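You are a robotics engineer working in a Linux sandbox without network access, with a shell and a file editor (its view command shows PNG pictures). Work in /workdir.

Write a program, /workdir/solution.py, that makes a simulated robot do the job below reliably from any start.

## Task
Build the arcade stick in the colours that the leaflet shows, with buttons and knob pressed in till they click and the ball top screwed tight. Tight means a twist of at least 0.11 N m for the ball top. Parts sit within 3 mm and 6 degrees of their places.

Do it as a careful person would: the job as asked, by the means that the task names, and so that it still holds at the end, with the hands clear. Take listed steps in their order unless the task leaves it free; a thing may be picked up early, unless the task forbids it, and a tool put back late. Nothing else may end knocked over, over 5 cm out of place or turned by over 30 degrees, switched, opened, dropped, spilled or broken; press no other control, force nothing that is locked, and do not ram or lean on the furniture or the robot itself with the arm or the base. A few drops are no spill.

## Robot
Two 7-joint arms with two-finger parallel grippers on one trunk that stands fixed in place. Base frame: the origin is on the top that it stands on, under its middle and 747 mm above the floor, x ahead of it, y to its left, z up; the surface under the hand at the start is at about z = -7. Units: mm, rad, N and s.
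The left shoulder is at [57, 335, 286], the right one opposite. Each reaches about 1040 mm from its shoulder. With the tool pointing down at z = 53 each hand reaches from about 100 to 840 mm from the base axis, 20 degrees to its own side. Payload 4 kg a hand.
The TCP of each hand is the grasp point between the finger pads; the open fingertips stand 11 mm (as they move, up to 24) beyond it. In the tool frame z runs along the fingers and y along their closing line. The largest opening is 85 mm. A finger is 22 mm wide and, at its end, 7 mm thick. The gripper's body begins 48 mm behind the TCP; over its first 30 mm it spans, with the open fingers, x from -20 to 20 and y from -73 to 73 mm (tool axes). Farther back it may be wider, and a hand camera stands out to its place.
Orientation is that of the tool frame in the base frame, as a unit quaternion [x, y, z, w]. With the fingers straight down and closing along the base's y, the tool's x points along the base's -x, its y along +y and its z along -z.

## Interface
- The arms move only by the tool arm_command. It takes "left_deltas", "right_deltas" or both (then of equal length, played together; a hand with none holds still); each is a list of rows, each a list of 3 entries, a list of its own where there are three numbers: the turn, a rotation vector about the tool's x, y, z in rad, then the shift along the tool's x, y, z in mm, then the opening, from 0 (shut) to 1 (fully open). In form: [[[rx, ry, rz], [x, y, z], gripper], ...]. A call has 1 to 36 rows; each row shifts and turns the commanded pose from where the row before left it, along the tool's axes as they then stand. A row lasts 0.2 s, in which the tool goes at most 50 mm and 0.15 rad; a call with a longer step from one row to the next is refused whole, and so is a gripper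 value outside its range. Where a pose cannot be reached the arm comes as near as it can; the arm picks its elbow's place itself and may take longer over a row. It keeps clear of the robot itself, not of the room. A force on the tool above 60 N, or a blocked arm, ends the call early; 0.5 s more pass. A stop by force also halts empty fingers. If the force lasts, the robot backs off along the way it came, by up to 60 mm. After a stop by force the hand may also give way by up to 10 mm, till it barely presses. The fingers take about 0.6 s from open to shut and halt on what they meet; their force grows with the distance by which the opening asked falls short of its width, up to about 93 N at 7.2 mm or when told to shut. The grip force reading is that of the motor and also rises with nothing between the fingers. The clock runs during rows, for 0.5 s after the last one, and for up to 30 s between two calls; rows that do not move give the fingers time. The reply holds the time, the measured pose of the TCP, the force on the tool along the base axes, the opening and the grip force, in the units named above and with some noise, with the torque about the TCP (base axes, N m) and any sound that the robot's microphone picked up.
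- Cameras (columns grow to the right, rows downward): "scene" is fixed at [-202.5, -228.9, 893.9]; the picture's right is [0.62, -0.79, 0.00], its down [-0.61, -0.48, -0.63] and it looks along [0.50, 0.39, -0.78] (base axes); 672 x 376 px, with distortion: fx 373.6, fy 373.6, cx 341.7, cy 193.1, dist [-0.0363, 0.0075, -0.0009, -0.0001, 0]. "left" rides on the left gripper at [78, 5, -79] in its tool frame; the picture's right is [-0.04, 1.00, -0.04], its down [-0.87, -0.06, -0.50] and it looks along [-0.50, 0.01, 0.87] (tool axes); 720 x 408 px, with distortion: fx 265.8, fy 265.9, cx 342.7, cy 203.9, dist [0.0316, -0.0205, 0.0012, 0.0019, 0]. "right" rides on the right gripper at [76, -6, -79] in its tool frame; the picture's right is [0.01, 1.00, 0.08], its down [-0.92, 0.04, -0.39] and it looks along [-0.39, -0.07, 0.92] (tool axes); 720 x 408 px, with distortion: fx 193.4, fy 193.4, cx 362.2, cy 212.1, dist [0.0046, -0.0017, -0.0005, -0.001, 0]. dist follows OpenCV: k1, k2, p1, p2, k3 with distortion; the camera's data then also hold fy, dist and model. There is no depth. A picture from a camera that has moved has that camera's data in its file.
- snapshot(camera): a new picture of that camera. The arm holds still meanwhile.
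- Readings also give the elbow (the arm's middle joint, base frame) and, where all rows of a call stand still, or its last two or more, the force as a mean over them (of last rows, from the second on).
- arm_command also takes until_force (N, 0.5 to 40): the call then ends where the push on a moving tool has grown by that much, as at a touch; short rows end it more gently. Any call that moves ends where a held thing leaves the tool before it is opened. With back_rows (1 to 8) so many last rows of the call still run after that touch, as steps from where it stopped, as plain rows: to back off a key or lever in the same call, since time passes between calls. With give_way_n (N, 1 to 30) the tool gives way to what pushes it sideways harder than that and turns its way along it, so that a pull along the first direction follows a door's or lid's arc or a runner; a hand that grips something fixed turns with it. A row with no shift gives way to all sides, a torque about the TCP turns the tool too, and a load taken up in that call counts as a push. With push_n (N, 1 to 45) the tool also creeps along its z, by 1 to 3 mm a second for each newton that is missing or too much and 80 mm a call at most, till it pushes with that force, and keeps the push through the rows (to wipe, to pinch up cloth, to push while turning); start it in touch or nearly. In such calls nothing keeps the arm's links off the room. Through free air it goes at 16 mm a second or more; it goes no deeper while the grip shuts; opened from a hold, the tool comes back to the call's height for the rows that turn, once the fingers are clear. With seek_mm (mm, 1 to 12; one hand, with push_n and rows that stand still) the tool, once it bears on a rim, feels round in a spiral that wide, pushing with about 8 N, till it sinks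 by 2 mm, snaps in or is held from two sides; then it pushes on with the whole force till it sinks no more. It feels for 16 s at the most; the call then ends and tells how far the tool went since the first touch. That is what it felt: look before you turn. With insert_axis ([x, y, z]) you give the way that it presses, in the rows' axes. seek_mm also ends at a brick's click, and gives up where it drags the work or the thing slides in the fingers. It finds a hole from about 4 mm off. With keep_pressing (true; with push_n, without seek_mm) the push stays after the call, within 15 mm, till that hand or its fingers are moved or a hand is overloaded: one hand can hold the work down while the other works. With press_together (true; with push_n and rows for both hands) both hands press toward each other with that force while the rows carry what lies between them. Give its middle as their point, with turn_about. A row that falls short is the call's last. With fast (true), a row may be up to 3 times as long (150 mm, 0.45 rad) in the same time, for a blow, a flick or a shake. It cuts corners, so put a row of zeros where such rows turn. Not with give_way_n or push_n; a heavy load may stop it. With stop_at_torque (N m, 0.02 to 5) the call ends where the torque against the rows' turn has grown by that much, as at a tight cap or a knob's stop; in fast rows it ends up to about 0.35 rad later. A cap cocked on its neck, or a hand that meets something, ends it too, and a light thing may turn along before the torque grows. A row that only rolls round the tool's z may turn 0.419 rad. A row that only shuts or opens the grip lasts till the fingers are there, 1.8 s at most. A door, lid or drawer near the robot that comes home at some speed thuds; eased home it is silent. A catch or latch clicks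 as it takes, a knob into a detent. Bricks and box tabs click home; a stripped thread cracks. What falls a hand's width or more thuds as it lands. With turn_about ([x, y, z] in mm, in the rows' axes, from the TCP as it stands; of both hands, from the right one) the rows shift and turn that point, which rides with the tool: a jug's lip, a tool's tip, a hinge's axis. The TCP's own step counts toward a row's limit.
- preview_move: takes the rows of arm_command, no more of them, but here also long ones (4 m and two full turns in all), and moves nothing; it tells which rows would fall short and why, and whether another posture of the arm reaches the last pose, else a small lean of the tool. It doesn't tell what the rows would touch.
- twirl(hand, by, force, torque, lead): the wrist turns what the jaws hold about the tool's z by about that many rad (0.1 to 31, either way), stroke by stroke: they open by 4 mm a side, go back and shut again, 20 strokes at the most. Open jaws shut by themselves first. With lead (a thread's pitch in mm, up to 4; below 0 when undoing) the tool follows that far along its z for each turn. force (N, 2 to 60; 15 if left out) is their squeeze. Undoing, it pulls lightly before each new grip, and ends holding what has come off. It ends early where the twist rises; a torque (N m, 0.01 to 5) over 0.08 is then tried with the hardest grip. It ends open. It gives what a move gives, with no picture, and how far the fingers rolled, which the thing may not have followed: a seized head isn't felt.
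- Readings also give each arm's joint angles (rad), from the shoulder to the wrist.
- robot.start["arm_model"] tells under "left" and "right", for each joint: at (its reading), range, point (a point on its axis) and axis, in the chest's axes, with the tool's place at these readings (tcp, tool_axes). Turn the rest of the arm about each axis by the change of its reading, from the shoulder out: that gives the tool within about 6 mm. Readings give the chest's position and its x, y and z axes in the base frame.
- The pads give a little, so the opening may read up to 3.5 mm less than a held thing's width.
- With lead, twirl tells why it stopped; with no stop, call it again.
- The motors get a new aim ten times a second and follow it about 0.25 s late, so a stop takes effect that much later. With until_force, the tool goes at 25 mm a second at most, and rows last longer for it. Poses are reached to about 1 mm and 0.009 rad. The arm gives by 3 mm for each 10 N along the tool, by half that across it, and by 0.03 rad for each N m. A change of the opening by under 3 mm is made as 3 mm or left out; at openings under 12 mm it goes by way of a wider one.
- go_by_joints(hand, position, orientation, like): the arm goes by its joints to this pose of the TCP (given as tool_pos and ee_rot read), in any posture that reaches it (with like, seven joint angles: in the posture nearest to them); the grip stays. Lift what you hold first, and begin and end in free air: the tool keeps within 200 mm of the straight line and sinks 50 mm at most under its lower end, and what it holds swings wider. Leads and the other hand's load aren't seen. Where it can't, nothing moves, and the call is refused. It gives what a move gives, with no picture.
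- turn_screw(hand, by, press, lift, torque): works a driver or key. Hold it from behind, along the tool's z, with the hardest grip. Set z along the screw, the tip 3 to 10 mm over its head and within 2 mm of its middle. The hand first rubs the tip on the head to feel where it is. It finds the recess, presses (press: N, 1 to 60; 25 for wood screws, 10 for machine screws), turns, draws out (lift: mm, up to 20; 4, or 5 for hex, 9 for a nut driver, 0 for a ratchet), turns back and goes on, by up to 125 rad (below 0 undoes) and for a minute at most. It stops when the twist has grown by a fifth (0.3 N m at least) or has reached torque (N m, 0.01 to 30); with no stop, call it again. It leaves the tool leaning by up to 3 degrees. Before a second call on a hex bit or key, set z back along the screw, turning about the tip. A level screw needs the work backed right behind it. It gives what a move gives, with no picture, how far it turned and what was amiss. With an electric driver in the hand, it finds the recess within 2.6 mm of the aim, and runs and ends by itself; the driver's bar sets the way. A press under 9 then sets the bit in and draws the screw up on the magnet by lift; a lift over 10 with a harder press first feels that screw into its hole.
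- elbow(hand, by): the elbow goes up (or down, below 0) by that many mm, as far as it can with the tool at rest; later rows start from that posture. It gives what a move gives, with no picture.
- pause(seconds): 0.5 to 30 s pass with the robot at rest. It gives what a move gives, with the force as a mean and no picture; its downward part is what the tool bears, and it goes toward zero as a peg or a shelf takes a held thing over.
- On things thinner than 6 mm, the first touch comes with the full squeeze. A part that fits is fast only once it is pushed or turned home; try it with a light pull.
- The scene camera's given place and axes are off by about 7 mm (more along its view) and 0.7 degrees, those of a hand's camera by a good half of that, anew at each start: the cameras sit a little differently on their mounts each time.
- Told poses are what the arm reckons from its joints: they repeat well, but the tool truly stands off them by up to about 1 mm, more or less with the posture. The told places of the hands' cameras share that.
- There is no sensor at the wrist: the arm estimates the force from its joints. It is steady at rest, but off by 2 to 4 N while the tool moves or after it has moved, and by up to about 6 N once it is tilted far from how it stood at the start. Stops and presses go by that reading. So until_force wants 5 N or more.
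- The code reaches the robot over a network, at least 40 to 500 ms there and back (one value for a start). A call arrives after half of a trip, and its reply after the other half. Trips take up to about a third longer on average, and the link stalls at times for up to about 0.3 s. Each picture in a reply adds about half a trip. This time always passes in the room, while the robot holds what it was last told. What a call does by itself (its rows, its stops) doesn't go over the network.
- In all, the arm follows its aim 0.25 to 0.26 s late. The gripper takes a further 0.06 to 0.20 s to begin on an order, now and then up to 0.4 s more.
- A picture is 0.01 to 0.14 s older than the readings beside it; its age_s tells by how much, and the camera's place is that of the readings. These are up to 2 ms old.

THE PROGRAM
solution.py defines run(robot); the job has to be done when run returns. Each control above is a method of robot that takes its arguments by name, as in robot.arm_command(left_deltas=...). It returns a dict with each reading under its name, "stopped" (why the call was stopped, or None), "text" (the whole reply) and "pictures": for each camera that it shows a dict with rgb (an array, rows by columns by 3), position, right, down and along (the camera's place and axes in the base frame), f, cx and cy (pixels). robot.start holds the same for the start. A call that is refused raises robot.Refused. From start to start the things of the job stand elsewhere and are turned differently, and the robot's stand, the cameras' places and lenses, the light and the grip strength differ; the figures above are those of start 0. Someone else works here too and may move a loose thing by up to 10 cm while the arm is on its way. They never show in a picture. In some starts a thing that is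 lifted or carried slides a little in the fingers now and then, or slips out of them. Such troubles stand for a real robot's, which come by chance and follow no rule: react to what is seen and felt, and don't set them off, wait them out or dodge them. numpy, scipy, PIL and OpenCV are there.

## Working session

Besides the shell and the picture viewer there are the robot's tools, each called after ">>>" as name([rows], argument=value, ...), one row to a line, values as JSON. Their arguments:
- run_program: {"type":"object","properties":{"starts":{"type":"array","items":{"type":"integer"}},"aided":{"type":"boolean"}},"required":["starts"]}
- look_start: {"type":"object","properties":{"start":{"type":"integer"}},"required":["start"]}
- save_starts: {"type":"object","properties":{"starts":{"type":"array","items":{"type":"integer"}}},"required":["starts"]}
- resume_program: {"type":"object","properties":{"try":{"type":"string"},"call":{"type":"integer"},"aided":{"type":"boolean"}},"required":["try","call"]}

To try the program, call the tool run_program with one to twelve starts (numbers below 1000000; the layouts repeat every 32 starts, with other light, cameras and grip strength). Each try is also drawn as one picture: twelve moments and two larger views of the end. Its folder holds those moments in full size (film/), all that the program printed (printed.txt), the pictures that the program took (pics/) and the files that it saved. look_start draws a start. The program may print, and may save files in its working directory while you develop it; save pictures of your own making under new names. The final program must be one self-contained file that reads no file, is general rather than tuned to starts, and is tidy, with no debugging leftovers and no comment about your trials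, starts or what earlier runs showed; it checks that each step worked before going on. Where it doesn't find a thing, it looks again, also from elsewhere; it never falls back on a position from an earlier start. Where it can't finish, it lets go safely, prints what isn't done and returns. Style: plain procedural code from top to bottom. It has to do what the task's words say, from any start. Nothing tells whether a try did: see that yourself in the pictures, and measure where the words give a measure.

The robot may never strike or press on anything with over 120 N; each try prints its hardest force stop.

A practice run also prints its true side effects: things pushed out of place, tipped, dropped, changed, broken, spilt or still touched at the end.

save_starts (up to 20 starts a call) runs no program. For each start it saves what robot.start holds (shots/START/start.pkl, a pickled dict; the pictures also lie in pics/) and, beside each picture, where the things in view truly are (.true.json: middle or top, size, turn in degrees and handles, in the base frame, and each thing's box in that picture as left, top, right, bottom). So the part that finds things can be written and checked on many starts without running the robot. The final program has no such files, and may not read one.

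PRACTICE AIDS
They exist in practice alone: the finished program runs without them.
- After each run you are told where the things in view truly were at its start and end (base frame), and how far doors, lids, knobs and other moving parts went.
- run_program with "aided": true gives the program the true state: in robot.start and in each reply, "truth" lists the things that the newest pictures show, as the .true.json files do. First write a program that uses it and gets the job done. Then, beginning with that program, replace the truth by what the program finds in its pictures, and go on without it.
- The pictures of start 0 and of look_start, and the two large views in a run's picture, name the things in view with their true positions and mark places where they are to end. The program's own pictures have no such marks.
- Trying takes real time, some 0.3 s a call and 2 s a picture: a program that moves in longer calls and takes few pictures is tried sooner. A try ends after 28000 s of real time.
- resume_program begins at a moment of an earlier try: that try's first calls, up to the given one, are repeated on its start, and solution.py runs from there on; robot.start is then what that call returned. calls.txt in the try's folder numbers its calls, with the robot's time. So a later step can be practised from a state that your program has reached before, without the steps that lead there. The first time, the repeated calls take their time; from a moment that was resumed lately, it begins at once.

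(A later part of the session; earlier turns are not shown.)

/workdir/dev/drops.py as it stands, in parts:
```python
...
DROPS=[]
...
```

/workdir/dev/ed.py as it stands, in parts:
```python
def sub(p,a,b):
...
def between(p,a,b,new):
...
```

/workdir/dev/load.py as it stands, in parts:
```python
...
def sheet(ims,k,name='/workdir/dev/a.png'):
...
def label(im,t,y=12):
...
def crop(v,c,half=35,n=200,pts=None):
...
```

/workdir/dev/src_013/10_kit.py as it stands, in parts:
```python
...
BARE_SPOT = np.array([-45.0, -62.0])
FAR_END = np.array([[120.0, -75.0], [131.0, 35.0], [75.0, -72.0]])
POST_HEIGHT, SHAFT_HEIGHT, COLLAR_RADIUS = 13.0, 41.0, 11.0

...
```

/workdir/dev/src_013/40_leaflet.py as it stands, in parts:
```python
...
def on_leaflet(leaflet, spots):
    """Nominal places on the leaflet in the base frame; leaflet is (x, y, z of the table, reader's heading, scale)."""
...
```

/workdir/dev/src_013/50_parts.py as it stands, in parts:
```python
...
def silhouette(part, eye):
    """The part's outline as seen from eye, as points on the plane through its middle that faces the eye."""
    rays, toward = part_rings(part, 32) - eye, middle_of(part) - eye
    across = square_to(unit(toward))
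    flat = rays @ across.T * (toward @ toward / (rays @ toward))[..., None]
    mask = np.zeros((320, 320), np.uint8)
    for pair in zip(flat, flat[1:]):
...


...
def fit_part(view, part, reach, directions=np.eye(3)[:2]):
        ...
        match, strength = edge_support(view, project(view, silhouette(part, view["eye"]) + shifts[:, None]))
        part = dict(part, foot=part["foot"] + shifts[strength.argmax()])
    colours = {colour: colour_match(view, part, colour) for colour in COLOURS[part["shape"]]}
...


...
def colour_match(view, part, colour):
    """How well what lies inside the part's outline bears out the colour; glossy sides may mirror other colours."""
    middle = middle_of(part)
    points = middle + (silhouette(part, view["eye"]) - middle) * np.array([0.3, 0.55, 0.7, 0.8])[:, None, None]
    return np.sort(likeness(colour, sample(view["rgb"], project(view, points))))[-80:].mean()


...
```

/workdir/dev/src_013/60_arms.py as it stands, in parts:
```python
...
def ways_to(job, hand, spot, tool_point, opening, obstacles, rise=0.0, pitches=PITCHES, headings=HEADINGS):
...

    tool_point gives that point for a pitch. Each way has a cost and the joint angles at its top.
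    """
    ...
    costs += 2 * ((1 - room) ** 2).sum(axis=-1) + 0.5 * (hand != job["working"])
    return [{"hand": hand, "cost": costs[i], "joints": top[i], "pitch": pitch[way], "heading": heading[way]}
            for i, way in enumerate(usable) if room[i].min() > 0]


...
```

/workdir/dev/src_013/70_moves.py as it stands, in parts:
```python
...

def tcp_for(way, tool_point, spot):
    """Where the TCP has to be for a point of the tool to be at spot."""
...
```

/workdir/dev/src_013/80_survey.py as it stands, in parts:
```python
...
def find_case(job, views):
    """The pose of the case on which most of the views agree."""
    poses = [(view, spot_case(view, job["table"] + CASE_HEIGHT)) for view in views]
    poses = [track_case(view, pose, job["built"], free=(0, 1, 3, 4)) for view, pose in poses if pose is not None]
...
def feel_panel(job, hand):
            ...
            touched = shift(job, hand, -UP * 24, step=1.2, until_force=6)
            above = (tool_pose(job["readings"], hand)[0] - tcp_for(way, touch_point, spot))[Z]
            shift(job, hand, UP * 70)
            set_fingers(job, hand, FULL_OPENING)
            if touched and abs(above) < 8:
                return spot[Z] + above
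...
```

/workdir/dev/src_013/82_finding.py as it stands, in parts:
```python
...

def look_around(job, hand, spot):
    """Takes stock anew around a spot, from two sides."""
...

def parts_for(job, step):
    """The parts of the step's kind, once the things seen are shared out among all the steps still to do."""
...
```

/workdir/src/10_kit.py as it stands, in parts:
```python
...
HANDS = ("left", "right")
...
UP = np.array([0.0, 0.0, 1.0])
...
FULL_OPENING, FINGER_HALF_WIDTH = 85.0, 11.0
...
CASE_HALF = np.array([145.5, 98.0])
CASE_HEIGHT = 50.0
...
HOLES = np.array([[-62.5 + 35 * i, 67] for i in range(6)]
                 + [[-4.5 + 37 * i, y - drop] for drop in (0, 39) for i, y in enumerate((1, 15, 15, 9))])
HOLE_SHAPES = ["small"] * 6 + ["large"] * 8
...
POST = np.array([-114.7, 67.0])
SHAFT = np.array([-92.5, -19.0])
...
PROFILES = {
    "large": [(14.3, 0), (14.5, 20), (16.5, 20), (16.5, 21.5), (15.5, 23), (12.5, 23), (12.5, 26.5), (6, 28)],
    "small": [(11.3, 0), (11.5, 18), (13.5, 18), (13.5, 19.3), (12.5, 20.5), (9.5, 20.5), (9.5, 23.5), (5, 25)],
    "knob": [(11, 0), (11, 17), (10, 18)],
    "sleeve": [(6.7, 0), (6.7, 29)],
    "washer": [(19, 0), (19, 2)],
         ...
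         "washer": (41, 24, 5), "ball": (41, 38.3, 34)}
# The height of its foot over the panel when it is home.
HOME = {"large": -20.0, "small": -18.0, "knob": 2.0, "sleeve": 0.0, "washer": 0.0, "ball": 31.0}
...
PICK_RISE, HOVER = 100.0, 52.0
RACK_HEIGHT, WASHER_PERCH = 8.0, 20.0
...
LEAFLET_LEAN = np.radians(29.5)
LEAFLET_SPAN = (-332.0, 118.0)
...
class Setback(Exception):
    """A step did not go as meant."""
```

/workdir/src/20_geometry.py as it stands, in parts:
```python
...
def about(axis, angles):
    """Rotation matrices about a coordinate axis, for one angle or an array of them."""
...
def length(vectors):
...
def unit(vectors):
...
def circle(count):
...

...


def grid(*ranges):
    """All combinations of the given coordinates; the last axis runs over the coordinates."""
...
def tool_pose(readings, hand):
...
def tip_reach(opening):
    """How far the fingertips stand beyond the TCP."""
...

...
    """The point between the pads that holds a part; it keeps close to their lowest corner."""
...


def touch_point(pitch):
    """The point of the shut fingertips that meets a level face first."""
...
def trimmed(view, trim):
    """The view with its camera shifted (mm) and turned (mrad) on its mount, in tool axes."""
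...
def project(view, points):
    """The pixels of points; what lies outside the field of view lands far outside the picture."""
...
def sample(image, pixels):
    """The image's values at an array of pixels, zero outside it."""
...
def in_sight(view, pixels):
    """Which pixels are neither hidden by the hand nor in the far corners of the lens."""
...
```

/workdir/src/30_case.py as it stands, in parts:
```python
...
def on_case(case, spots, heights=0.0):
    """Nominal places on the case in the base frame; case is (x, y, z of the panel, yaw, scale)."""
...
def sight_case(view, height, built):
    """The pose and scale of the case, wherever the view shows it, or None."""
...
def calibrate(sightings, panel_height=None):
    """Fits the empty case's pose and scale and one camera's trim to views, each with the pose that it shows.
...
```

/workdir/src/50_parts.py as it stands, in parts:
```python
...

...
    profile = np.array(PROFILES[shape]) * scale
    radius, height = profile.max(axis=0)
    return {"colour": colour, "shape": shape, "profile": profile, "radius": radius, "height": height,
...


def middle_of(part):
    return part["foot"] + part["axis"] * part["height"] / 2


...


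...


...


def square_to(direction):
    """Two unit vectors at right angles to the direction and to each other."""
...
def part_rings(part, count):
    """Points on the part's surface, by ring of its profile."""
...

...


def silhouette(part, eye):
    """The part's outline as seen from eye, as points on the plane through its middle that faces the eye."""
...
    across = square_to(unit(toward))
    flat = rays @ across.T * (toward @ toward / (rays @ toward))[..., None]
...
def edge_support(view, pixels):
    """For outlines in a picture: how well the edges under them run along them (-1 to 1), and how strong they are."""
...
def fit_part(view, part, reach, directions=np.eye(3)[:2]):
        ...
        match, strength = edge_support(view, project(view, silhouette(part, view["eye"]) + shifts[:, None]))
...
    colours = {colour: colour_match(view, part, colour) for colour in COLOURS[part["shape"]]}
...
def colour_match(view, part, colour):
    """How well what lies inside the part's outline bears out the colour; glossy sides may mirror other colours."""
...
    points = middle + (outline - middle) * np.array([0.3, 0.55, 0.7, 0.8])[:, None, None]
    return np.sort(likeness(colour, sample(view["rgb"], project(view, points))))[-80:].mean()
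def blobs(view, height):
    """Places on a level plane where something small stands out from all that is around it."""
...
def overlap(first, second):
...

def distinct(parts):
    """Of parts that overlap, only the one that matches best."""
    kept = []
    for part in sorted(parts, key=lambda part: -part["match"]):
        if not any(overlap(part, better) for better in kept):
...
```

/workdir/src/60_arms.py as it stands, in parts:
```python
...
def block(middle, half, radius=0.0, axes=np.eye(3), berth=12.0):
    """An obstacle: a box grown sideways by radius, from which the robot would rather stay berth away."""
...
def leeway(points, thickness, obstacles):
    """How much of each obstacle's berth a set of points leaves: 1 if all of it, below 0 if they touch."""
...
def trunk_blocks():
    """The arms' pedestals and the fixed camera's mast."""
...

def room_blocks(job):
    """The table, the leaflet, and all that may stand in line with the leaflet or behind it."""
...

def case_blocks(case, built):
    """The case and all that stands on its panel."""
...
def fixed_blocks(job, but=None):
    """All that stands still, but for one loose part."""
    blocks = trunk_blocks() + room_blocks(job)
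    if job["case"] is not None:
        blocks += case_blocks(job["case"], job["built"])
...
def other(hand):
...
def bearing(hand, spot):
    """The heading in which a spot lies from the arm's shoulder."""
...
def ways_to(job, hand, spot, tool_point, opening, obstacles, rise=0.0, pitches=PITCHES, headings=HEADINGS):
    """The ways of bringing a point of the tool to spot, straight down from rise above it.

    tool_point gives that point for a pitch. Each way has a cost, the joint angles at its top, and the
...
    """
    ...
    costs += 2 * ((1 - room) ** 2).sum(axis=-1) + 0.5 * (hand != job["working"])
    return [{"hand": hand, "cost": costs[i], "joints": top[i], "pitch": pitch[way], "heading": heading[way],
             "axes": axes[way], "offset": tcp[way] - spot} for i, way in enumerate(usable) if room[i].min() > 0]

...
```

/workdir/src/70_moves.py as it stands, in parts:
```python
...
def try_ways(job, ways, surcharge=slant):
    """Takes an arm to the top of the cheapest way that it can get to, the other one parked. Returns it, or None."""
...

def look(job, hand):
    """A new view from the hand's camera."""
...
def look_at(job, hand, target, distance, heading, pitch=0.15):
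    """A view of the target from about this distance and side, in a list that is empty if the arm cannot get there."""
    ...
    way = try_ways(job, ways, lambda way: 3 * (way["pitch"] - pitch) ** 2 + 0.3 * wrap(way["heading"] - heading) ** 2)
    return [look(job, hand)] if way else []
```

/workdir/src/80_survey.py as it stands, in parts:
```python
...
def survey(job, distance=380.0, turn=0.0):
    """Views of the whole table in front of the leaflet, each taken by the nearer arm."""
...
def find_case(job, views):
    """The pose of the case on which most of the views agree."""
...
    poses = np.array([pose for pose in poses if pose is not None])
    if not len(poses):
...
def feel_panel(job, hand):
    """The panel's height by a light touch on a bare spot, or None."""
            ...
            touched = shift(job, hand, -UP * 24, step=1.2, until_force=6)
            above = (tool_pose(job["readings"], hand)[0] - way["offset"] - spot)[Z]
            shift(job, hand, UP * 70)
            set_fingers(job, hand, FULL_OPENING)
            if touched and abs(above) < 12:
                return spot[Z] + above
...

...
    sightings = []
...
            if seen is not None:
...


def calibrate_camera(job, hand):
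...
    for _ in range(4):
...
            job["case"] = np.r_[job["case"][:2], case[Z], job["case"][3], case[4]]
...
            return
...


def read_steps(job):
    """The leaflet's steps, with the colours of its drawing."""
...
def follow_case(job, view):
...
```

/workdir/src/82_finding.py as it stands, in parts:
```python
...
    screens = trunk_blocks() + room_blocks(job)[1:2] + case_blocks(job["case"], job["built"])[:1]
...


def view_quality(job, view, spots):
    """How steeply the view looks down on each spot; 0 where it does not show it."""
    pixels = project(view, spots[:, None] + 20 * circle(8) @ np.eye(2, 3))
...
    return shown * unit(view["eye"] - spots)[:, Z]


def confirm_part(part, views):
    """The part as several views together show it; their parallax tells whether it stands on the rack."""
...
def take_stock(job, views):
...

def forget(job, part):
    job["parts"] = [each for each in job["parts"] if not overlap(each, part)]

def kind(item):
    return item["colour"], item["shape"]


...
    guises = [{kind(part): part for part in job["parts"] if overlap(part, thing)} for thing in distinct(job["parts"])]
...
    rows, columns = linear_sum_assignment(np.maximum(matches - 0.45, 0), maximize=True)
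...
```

```bash
cd /workdir && cp -r src dev/src_013 && cat > dev/e.py <<'E'
exec(open('/workdir/dev/ed.py').read())
sub('10_kit.py','FAR_END = np.array([[120.0, -75.0], [131.0, 35.0], [75.0, -72.0]])\n','')
sub('10_kit.py','PICK_RISE, HOVER =','''# Grips for tight places: how far beside the usual point of the pads, and how much nearer to their ends.
TIGHT_GRIPS = ((-7.0, 0.0), (7.0, 0.0), (0.0, 3.5))
PICK_RISE, HOVER =''')
between('20_geometry.py','def grip_point','def touch_point','''def grip_point(pitch, aside=0.0, shallow=0.0):
    """The point between the pads that holds a part; it keeps close to their lowest corner."""
    across = np.clip(aside - 5 * np.sin(2 * pitch), -7, 7)
    return np.stack(np.broadcast_arrays(across, 0.0, tip_reach(0) - 5 + shallow), axis=-1)


''')
sub('20_geometry.py','def grid(','''def leaning(degrees, count):
    """Unit vectors at these angles from the vertical, in count directions each."""
    return np.array([np.r_[np.sin(tilt) * way, np.cos(tilt)] for tilt in np.radians(degrees) for way in circle(count)])


def grid(''')
between('50_parts.py','def new_part','def square_to','''def new_part(colour, shape, scale, foot, floor=-np.inf):
    """An upright part, of which nothing shows below floor."""
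    profile = np.array(PROFILES[shape]) * scale
    radius, height = profile.max(axis=0)
    return {"colour": colour, "shape": shape, "profile": profile, "radius": radius, "height": height,
            "scale": scale, "foot": foot, "axis": UP, "floor": floor}


def middle_of(part):
    return part["foot"] + part["axis"] * part["height"] / 2


def moved(part, by):
    return dict(part, foot=part["foot"] + by)


def turned(part, axis):
    return dict(part, foot=middle_of(part) - axis * part["height"] / 2, axis=axis)


def upright(part):
    return part["axis"][Z] > 0.97


''')
sub('50_parts.py','def silhouette','''def lowest(part):
    return part_rings(part, 32)[..., Z].min()


def silhouette''')
sub('50_parts.py','''    rays, toward = part_rings(part, 32) - eye, middle_of(part) - eye
''','''    rays = np.maximum(part_rings(part, 32), [-np.inf, -np.inf, part["floor"]]) - eye
    toward = middle_of(part) - eye
''')
sub('50_parts.py','part = dict(part, foot=part["foot"] + shifts[strength.argmax()])','part = moved(part, shifts[strength.argmax()])')
sub('50_parts.py','''    middle = middle_of(part)
    points = middle + (silhouette(part, view["eye"]) - middle) *''','''    outline = silhouette(part, view["eye"])
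    middle = outline.mean(axis=0)
    points = middle + (outline - middle) *''')
sub('60_arms.py','''Each way has a cost and the joint angles at its top.''','''Each way has a cost, the joint angles at its top, and the
    offset of the TCP from the spot.''')
sub('60_arms.py','''"pitch": pitch[way], "heading": heading[way]}
            for i''','''"pitch": pitch[way], "heading": heading[way],
             "axes": axes[way], "offset": tcp[way] - spot} for i''')
between('70_moves.py','def tcp_for','def look(','')
between('80_survey.py','    poses = [(view, spot_case','    poses = np.array(','''    poses = [sight_case(view, job["table"] + CASE_HEIGHT, job["built"]) for view in views]
''')
sub('80_survey.py','(tool_pose(job["readings"], hand)[0] - tcp_for(way, touch_point, spot))[Z]','(tool_pose(job["readings"], hand)[0] - way["offset"] - spot)[Z]')
sub('80_survey.py','abs(above) < 8','abs(above) < 12')
between('80_survey.py','def calibrate_camera','def read_steps','''def sightings_of_case(job, hand):
    """Views of the empty case from near and far and from all sides, each with the pose that it shows."""
    sightings = []
    for aside, turn, distance, pitch in ((0, -2.0, 200, 0.0), (0, -0.7, 270, 0.5), (-190, 0, 310, 0.2),
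                                         (190, 0, 310, 0.2), (0, 0.7, 190, 0.3), (0, 2.0, 230, 0.0)):
        target = job["case"][:3] + about(Z, job["leaflet"][3])[:, Y] * aside
        for view in look_at(job, hand, target, distance, bearing(hand, job["case"]) + turn, pitch):
            seen = sight_case(view, job["case"][Z], ())
            if seen is not None:
                sightings.append((view, seen))
                job["case"] = seen
    return sightings


def calibrate_camera(job, hand):
    """Measures the case, and on it how the hand's camera truly sits; again if the case was moved meanwhile."""
    for _ in range(4):
        sightings = sightings_of_case(job, hand)
        case, trim, worst = calibrate(sightings) if len(sightings) > 2 else (None, None, np.inf)
        if worst < 0.8:
            job["case"], job["trims"][hand] = case, trim
            case, job["trims"][hand], _ = calibrate(sightings, feel_panel(job, hand))
            job["case"] = np.r_[job["case"][:2], case[Z], job["case"][3], case[4]]
            job["table"] = case[Z] - CASE_HEIGHT * case[4]
            return
    raise Setback("the case could not be measured")


''')
between('82_finding.py','def view_quality','def confirm_part','''def unscreened(job, spots, eyes):
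    """Whether nothing large stands between each spot and its eye."""
    screens = trunk_blocks() + room_blocks(job)[1:2] + case_blocks(job["case"], job["built"])[:1]
    return leeway(np.linspace(spots, eyes, 40, axis=1)[:, 1:], 1, screens).min(axis=1) > 0


def view_quality(job, view, spots):
    """How steeply the view looks down on each spot; 0 where it does not show it."""
    pixels = project(view, spots[:, None] + 20 * circle(8) @ np.eye(2, 3))
    shown = (in_sight(view, pixels).mean(axis=1) > 0.8) & unscreened(job, spots, view["eye"])
    return shown * unit(view["eye"] - spots)[:, Z]


''')
between('82_finding.py','def look_around','def forget','')
between('82_finding.py','def parts_for',None,'''def kind(item):
    return item["colour"], item["shape"]


def stock(job):
    """The parts, once the things seen are shared out among all the steps still to do."""
    kinds = [kind(step) for step in job["steps"] if step["place"] not in job["built"]]
    guises = [{kind(part): part for part in job["parts"] if overlap(part, thing)} for thing in distinct(job["parts"])]
    matches = np.array([[guise[each]["match"] if each in guise else 0 for guise in guises] for each in kinds])
    rows, columns = linear_sum_assignment(np.maximum(matches - 0.45, 0), maximize=True)
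    return [guises[j][kinds[i]] for i, j in zip(rows, columns) if matches[i, j] > 0.45]


''')
E
python3 dev/e.py; cat > src/83_strays.py <<'E'
# ---------------------------------------------------------------- finding a part that has gone astray

def floor_under(job, spot):
    """The height of the panel or the table under a spot."""
    case = job["case"]
    on_panel = (abs((spot - case[:3]) @ about(Z, case[3]))[:2] < CASE_HALF * case[4]).all()
    return case[Z] if on_panel else job["table"]


def resting(part, axis):
    part = turned(part, axis)
    return moved(part, UP * (part["floor"] - lowest(part)))


def fit_place(views, part, reach, lift=0.0):
    """The part shifted by up to reach, and up or down by up to lift, to where the views together show it best."""
    across, upward = np.linspace(-reach, reach, 9), np.unique(np.linspace(-lift, lift, 7))
    shifts = grid(across, across, upward).reshape(-1, 3)
    outlines = [project(view, silhouette(part, view["eye"]) + shifts[:, None]) for view in views]
    match, strength = np.mean([edge_support(view, outline) for view, outline in zip(views, outlines)], axis=0)
    return dict(moved(part, shifts[strength.argmax()]), match=match[strength.argmax()])


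def with_colour(views, part):
    """The part with its match marked down as far as the views do not bear out its colour."""
    return dict(part, match=part["match"] * np.mean([colour_match(view, part, part["colour"]) for view in views]))


def suspects(job, views, step):
    """All that may be a part of the step's kind, in any pose on the table or the panel."""
    tried, found = [], []
    for view, floor in [(view, floor) for view in views for floor in (job["table"], job["case"][Z])]:
        model = new_part(*kind(step), job["case"][4], UP * floor, floor)
        for spot in blobs(view, middle_of(model)[Z]):
            part = moved(model, spot - middle_of(model))
            if (floor_under(job, spot) != floor or any(length(spot - earlier) < 9 for earlier in tried)
                    or colour_match(view, part, step["colour"]) < 0.5):
                continue
            quality = np.array([view_quality(job, each, spot[None] + UP * 6)[0] for each in views])
            best_views = [views[index] for index in np.argsort(-quality)[:3] if quality[index] > 0.5]
            if best_views:
                tried.append(spot)
                fits = [fit_place(best_views, fit_place(best_views, resting(part, axis), 10), 2.5, 3)
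                        for axis in (UP, *leaning([90], 8)[:4 * (step["shape"] not in ("washer", "ball"))])]
                part = with_colour(best_views, max(fits, key=lambda fit: fit["match"]))
                found.append(dict(part, match=part["match"] - 0.15 / len(best_views) ** 2))
    return distinct(found)


E
cat > dev/t.py <<'E'
exec(open('/workdir/dev/drops.py').read())
ims=[]
for i,d in enumerate(DROPS):
    j=d['job']; t=time.time()
    for v in d['views']: follow_case(j,v)
    S=suspects(j,d['views'],d['step'])
    known=[p for p in stock(j) if p['match']>.6]
    S=[p for p in S if not any(length(middle_of(p)-middle_of(k))<10 for k in known)]
    hole=lambda p: length(on_case(j['case'],np.vstack([HOLES,SHAFT]))[:,:2]-middle_of(p)[:2]).min()<10
    tag=lambda p: ('*' if any(length(middle_of(p)-t['centre'])<12 for t in d['new']) else '')+('h' if hole(p) else '')
    print(i,*kind(d['step']),len(d['new']),'%.0fs'%(time.time()-t),' '.join('%.2f%s'%(p['match'],tag(p)) for k,p in enumerate(S) if k<4 or '*' in tag(p)))
    for k in range(3):
        if k<len(S):
            p=S[k]; v=max(d['views'],key=lambda v:view_quality(j,v,middle_of(p)[None]+UP*6)[0]); ims.append(label(crop(v,middle_of(p),35,76),'%d %.2f%s'%(i,p['match'],tag(p))))
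        else: ims.append(np.zeros((76,76,3)))
sheet(ims,15)
E
python3 dev/t.py
```

```text
0 grey knob 0 4s 0.73 0.41h 0.38h 0.38h
1 green large 1 2s 0.77* 0.30h 0.24h 0.22h
2 blue large 1 1s 0.86* 0.32
3 green large 1 2s 0.72 0.37h 0.18h 0.18h
4 yellow large 2 2s 0.41 0.09 0.05 0.03
5 red large 1 1s 0.84* 0.36h 0.18h 0.08
6 black sleeve 1 4s 0.92* 0.53h 0.40 0.34
7 black washer 0 1s 0.92 0.48h 0.20 0.20
8 pink ball 0 1s 0.84
9 black small 1 5s 0.88* 0.64h 0.57h 0.56h
10 black small 1 3s 0.66h 0.63* 0.62h 0.56h
11 orange small 0 5s 0.63h 0.51 0.46 0.28
12 grey knob 0 5s 0.62h 0.60 0.49h 0.48h
13 green large 1 2s 0.50* 0.41h 0.40h 0.26h
14 blue large 1 1s 0.44* 0.04
15 blue large 1 1s 0.88*
16 green large 1 1s 0.67* 0.44h 0.24h 0.10h
17 yellow large 3 2s 0.63* 0.44 0.29 0.05
18 red large 1 5s 0.82* 0.46h 0.43 0.24
19 black sleeve 1 4s 0.72* 0.44h 0.42h 0.37h
20 black washer 1 2s 0.54h 0.49h 0.49h 0.47h
21 black small 1 5s 0.61h 0.61h 0.60h 0.59h 0.57*
22 black small 1 8s 0.74h 0.72h 0.72h 0.72h 0.56*
23 grey knob 0 3s 0.56h 0.46 0.41h 0.40
24 green large 1 1s 0.59* 0.35h 0.16h 0.09h
25 blue large 0 1s 0.76
26 blue large 0 1s 0.61 0.52
27 yellow large 0 4s 0.60 0.39 0.29 0.21
28 red large 0 1s 0.66 0.55h 0.19h
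29 pink ball 0 1s 0.74
30 black small 1 4s 0.77* 0.33 0.31 0.29
31 black small 1 6s 0.87* 0.74h 0.73 0.73h
32 orange small 0 4s 0.85 0.37h 0.34 0.32
33 grey knob 0 2s 0.69 0.29 0.28 0.19
34 green large 3 1s 0.85* 0.33h 0.28h 0.24h
35 blue large 1 1s 0.86*
36 yellow large 1 1s 0.71* 0.41h 0.04
37 red large 1 4s 0.58h 0.43 0.39 0.35
38 black washer 1 2s 0.91* 0.46h 0.44h 0.43h
39 pink ball 0 1s 0.92
```

View /workdir/dev/a.png

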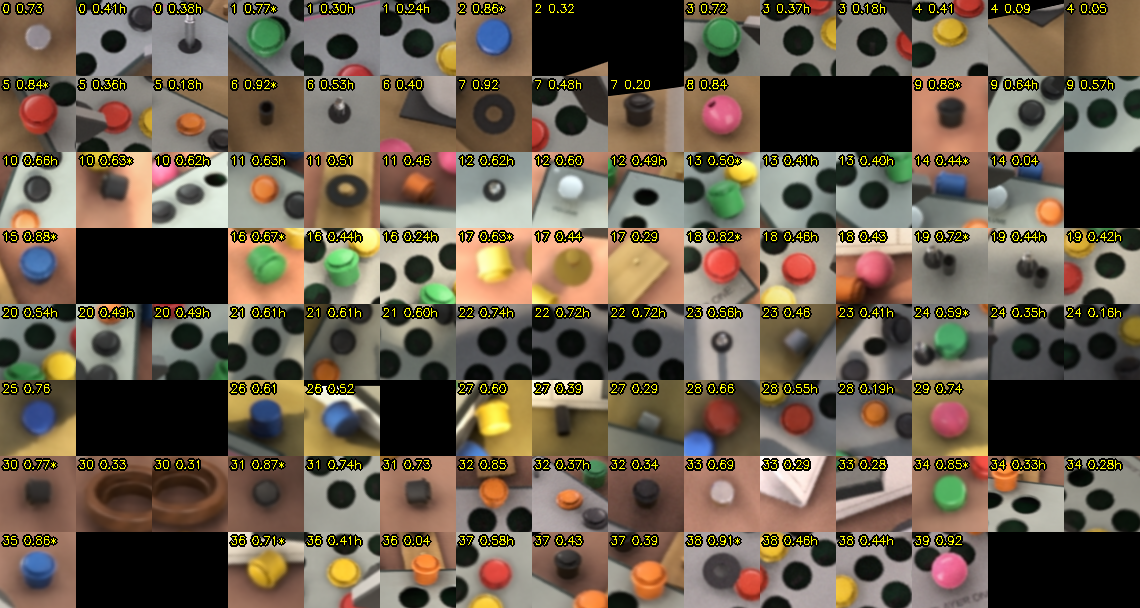

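```bash
cd /workdir && cat > dev/e.py <<'E'
exec(open('/workdir/dev/ed.py').read())
between('83_strays.py','def suspects',None,'''def gapes(case, views, hole):
    """Whether one of the views looks through the hole into the case, which is far darker than a black button."""
    for view in views:
        inside, around = project(view, on_case(case, hole + np.multiply.outer([6, 17.5], circle(12)), 1))
        if in_sight(view, around).all():
            inside, around = (sample(view["rgb"], pixels).max(axis=-1) for pixels in (inside, around))
            if inside.mean() < 0.21 * np.median(around):
                return True
    return False


def seated(job, step):
    """The step's part as it sits in its seat before it is pressed or screwed home."""
    case = job["case"]
    return new_part(*kind(step), case[4], on_case(case, step["spot"], LOOSE[step["shape"]]), case[Z])


def is_seated(job, step, part):
    off = part["foot"] - seated(job, step)["foot"]
    return upright(part) and length(off[:2]) < (5 if step["shape"] == "washer" else 3.5) and off[Z] < 12


def suspects(job, views, step, known):
    """All that may be a part of the step's kind, in any pose on the table or the panel, but for known things."""
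    case = job["case"]
    taken = [hole for place, hole in enumerate(HOLES) if place in job["built"] or gapes(case, views, hole)]
    taken = np.vstack([on_case(case, taken + [SHAFT, POST])] + [middle_of(part) for part in known])[:, :2]
    axes = [UP] if step["shape"] in ("washer", "ball") else [UP, *leaning([90], 8)[:4]]
    starts = [seated(job, step)]
    for view, floor in [(view, floor) for view in views for floor in (job["table"], case[Z])]:
        model = new_part(*kind(step), case[4], UP * floor, floor)
        for spot in blobs(view, middle_of(model)[Z]):
            part = moved(model, spot - middle_of(model))
            if ((off_case(case, spot) < 6) == (floor == case[Z]) and colour_match(view, part, step["colour"]) > 0.5
                    and all(length(spot - middle_of(earlier)) > 9 for earlier in starts[1:])):
                starts.append(part)
    found = []
    for part in starts:
        quality = np.array([view_quality(job, view, part["foot"][None] + UP * part["height"])[0] for view in views])
        best_views = [views[index] for index in np.argsort(-quality)[:3] if quality[index] > 0.5]
        if best_views and part is starts[0]:
            if not (step["shape"] in HOLE_SHAPES and gapes(case, views, step["spot"])):
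                found.append(with_colour(best_views, fit_place(best_views, part, 1.5)))
        elif best_views:
            fits = [fit_place(best_views, fit_place(best_views, resting(part, axis), 10), 2.5, 6) for axis in axes]
            part = with_colour(best_views, max(fits, key=match_of))
            if length(taken - middle_of(part)[:2]).min() > min(9, part["height"]):
                found.append(part)
    return distinct(found)


def close_views(job, part):
    """Slanting views of a part from three sides and one from above, as near as the open fingers allow."""
    middle, blocks, ways, views = middle_of(part), fixed_blocks(job, but=part), [], []
    for hand, gap in [(hand, gap) for hand in HANDS for gap in (55, 85, 130)]:
        for way in ways_to(job, hand, middle, lambda _: UP * gap, FULL_OPENING, blocks):
            sight = way["offset"] + way["axes"] @ job["eyes"][hand]
            ways.append(dict(way, sight=sight, cost=way["cost"] + gap / 40))
    if ways:
        clear = unscreened(job, np.r_[middle[:2], part["floor"] + 5], middle + [way["sight"] for way in ways])
        ways = [way for way, is_clear in zip(ways, clear) if is_clear]
    for side in (*leaning([55], 3), UP):
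        way = try_ways(job, ways, lambda way: 10 * (1 - unit(way["sight"]) @ side))
        if way:
            views.append(look(job, way["hand"]))
            ways = [each for each in ways
                    if each["hand"] == way["hand"] and unit(each["sight"]) @ unit(way["sight"]) < 0.93]
    return views


def bore_evidence(views, part, axes):
    """For each of the axes: how clearly the views show a dark bore in the part's foot, or that there is none."""
    middle, evidence = middle_of(part), 0
    feet = middle - axes * part["height"] / 2
    for view in views:
        body = middle + (silhouette(part, view["eye"]) - middle) * 0.6
        shade = sample(view["rgb"], project(view, np.vstack([feet, body]))).max(axis=-1)
        darkness = 1 - shade[:len(feet)] / (np.median(shade[len(feet):]) + 1)
        facing = np.clip(-3 * (axes * unit(view["eye"] - feet)).sum(axis=-1) - 0.6, 0, 1)
        evidence = evidence + facing * (np.maximum(darkness, 0) - 0.35)
    return evidence


def fit_pose(views, part, expected):
    """The pose that best explains close views of a part. A pose at rest, and the expected axis, are favoured."""
    def refit(start, reach):
        fit = fit_place(views, fit_place(views, start, reach, reach), reach / 5, reach / 5)
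        tilt = np.degrees(np.arccos(np.clip(fit["axis"][Z], -1, 1)))
        at_rest = min(tilt, 180 - tilt, abs(tilt - LYING_TILT[part["shape"]])) < 1
        bore = bore_evidence(views, fit, fit["axis"][None])[0] if part["shape"] == "knob" else 0
        return dict(fit, merit=fit["match"] + 0.04 * at_rest + 0.05 * fit["axis"] @ expected + 0.2 * bore)

    def best(fits):
        return max(fits, key=lambda fit: fit["merit"])

    if part["shape"] == "ball":
        part = refit(turned(part, UP), 8)
        axes = np.vstack([UP, leaning(np.arange(30, 181, 5), 60)])
        evidence = np.r_[0.15, bore_evidence(views, part, axes[1:])]
        return turned(part, unit(axes[evidence > 0.8 * evidence.max()].mean(axis=0)))
    if part["shape"] == "washer":
        return best(refit(turned(part, axis), 8) for axis in (UP, *leaning([12], 6), *leaning([30, 50, 70], 12)))
    lying = LYING_TILT[part["shape"]]
    axes = [UP, *leaning([45, lying], 12)] + [-UP, *leaning([135], 8)] * (part["shape"] != "sleeve")
    fits = sorted((refit(turned(part, axis), 7) for axis in axes), key=lambda fit: -fit["merit"])[:4]
    axes = leaning([lying, 20, 32, 44, 56, 68, 105, 120, 135, 150], 36)
    return best(fits + [refit(turned(fit, axis), 2) for fit in fits for axis in axes[axes @ fit["axis"] > 0.955]])


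def searches(job, spot):
    """Sets of views in ever wider circles: around the spot if there is one, all along the case, and of the table."""
    if spot is not None:
        yield [view for turn in (-1.5, 0, 1.5) for view in look_near(job, spot, 290, turn, 0.6)]
    else:
        yield [trimmed(view, job["trims"][view["hand"]]) for view in job["views"] if view["hand"]]
    sides = on_case(job["case"], circle(4) * (CASE_HALF + 45), -CASE_HEIGHT)
    yield [view for side in sides for view in look_near(job, side, 270, 0, 0.25)]
    yield survey(job, 340, 0.7)
    yield survey(job, 440, -0.9)


def search(job, step):
    """The part of the step's kind that is not accounted for, with its pose, or None."""
    known, last = [part for part in stock(job) if part["match"] > 0.6], job["stray"]
    examined = []
    for views in searches(job, None if last is None else np.r_[last["foot"][:2], job["table"]]):
        for view in views:
            follow_case(job, view)
        take_stock(job, views)
        for suspect in suspects(job, views, step, known + examined)[:2]:
            views = close_views(job, suspect) if suspect["match"] > 0.3 else []
            if views:
                expected = last["axis"] * last["sure"] * overlap(suspect, last) if last else np.zeros(3)
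                examined.append(with_colour(views, fit_pose(views, suspect, expected)))
                if examined[-1]["match"] > 0.55:
                    return examined[-1]
    return max((part for part in examined if part["match"] > 0.42), key=match_of, default=None)


''')
between('83_strays.py','def floor_under','def resting','''def off_case(case, spot):
    """How far a spot lies outside the outline of the case."""
    return (abs((spot - case[:3]) @ about(Z, case[3]))[:2] - CASE_HALF * case[4]).max()


''')
sub('83_strays.py','''    """The part with its match marked down as far as the views do not bear out its colour."""
    return dict(part, match=part["match"] * np.mean([colour_match(view, part, part["colour"]) for view in views]))
''','''    """The part with its match marked down as far as the views are few or do not bear out its colour."""
    colour = np.mean([colour_match(view, part, part["colour"]) for view in views])
    return dict(part, match=part["match"] * colour - 0.1 / len(views) ** 2)
''')
sub('50_parts.py','def distinct','''def match_of(part):
    return part["match"]


def distinct''')
sub('50_parts.py','sorted(parts, key=lambda part: -part["match"])','sorted(parts, key=match_of, reverse=True)')
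sub('10_kit.py','''# The height of its foot over the panel when it is home.
''','''# The height of its foot over the panel when it rests in its seat, and when it is home.
LOOSE = {"large": -19.0, "small": -17.0, "knob": 3.0, "sleeve": 0.0, "washer": 0.0, "ball": 35.5}
''')
sub('10_kit.py','HUES =','LYING_TILT = {"large": 84, "small": 83, "knob": 90, "sleeve": 90, "washer": 0, "ball": 0}\nHUES =')
between('70_moves.py','    return [look(job, hand)] if way',None,'''    return [look(job, hand)] if way else []


def look_near(job, target, distance, turn, pitch):
    """Like look_at, with the working arm if it can; turn counts from where the target lies for the arm."""
    for hand in (job["working"], other(job["working"])):
        views = look_at(job, hand, target, distance, bearing(hand, target) + turn, pitch)
        if views:
            return views
    return []


''')
between('60_arms.py','def room_blocks','def case_blocks','''def room_blocks(job, spot=np.zeros(3)):
    """The table, the leaflet, and all that may stand in line with the leaflet or behind it, but not at spot."""
    leaflet, table = job["leaflet"], block(UP * (job["table"] - 500), [3000, 3000, 500], berth=4)
    if leaflet is None:
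        return [table]
    level = about(Z, leaflet[3])
    board = level @ about(Y, LEAFLET_LEAN)
    middle = on_leaflet(leaflet, np.array([[np.mean(LEAFLET_SPAN), 165]]))[0]
    behind = max(120, (spot - middle) @ board[:, X] + 60)
    return [table,
            block(middle + board[:, X] * 60, [60, np.ptp(LEAFLET_SPAN) / 2 + 20, 190], axes=board, berth=30),
            block(middle + board[:, X] * (500 + behind), [500, 3000, 500], axes=board, berth=160),
            block(leaflet[:3] + level[:, X] * 700, [500, 3000, 3000], axes=level, berth=90)]


''')
sub('60_arms.py','blocks = trunk_blocks() + room_blocks(job)\n','blocks = trunk_blocks() + (room_blocks(job) if but is None else room_blocks(job, but["foot"]))\n')
E
python3 dev/e.py; python3 - <<'E'
s=open('/workdir/dev/t.py').read()
s=s.replace("S=suspects(j,d['views'],d['step'])\n    known=[p for p in stock(j) if p['match']>.6]","known=[p for p in stock(j) if p['match']>.6]; S=suspects(j,d['views'],d['step'],known)").replace("k<4 or","k<3 or").replace("    j=d['job']","    if i not in (0,3,10,11,12,13,14,19,20,21,22,23,31,37): continue\n    j=d['job']")
open('/workdir/dev/t.py','w').write(s)
E
python3 dev/t.py
```

```text
0 grey knob 0 4s 0.73 0.25 0.24
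3 green large 1 1s 0.78
10 black small 1 4s 0.64* 0.58h 0.56h
11 orange small 0 5s 0.52 0.46 0.30
12 grey knob 0 5s 0.60 0.36 0.33
13 green large 1 2s 0.67h 0.45
14 blue large 1 1s 0.44* 0.04
19 black sleeve 1 5s 0.70* 0.43h 0.40
20 black washer 1 2s 0.55h 0.50h 0.50h
21 black small 1 5s 0.58* 0.31 0.27
22 black small 1 8s 0.70h 0.70 0.59 0.56*
23 grey knob 0 3s 0.50 0.48 0.34
31 black small 1 6s 0.88* 0.75 0.63
37 red large 1 4s 0.82* 0.44 0.41
```

```bash
cd /workdir && cat > dev/t4.py <<'E'
exec(open('/workdir/dev/drops.py').read())
ims=[]
for i in (10,13,20,22):
    d=DROPS[i]; j=d['job']
    print(i,[follow_case(j,v) for v in d['views']],j['built'],[int(gapes(j['case'],d['views'],h)) for h in HOLES])
    known=[p for p in stock(j) if p['match']>.6]; S=suspects(j,d['views'],d['step'],known)
    if i==20:
        p=new_part('black','washer',j['case'][4],np.array(d['new'][0]['centre']),j['case'][2]); p=fit_place(d['views'],p,3,3); print(p['match'],with_colour(d['views'],p)['match'],[length(blobs(v,j['case'][2]+1)-p['foot']).min() for v in d['views']]); S=[p]+S
    for p in S[:3]:
        for v in d['views']: ims.append(label(crop(v,middle_of(p),35,110,silhouette(p,v['eye'])),'%d %.2f %d'%(i,p['match'],p['floor'])))
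    while len(ims)%9: ims.append(ims[0]*0)
sheet(ims,9)
E
python3 dev/t4.py
```

```text
10 [True, True, True] [0, 1, 2] [0, 0, 0, 1, 1, 1, 1, 1, 1, 1, 0, 0, 0, 1]
13 [True, True, True] [0, 1, 2, 6, 7] [0, 0, 0, 1, 1, 1, 0, 0, 0, 1, 1, 1, 1, 1]
20 [True, True, True] [0, 1, 2, 6, 7] [0, 0, 0, 1, 1, 1, 0, 0, 0, 1, 1, 1, 1, 1]
0.7060206198198924 0.6949095087087813 [np.float64(33.176067882735), np.float64(26.541419417993694), np.float64(28.297422987024987)]
22 [True, True, True] [0, 1, 2] [0, 0, 0, 1, 1, 1, 1, 1, 1, 0, 1, 1, 1, 1]
```

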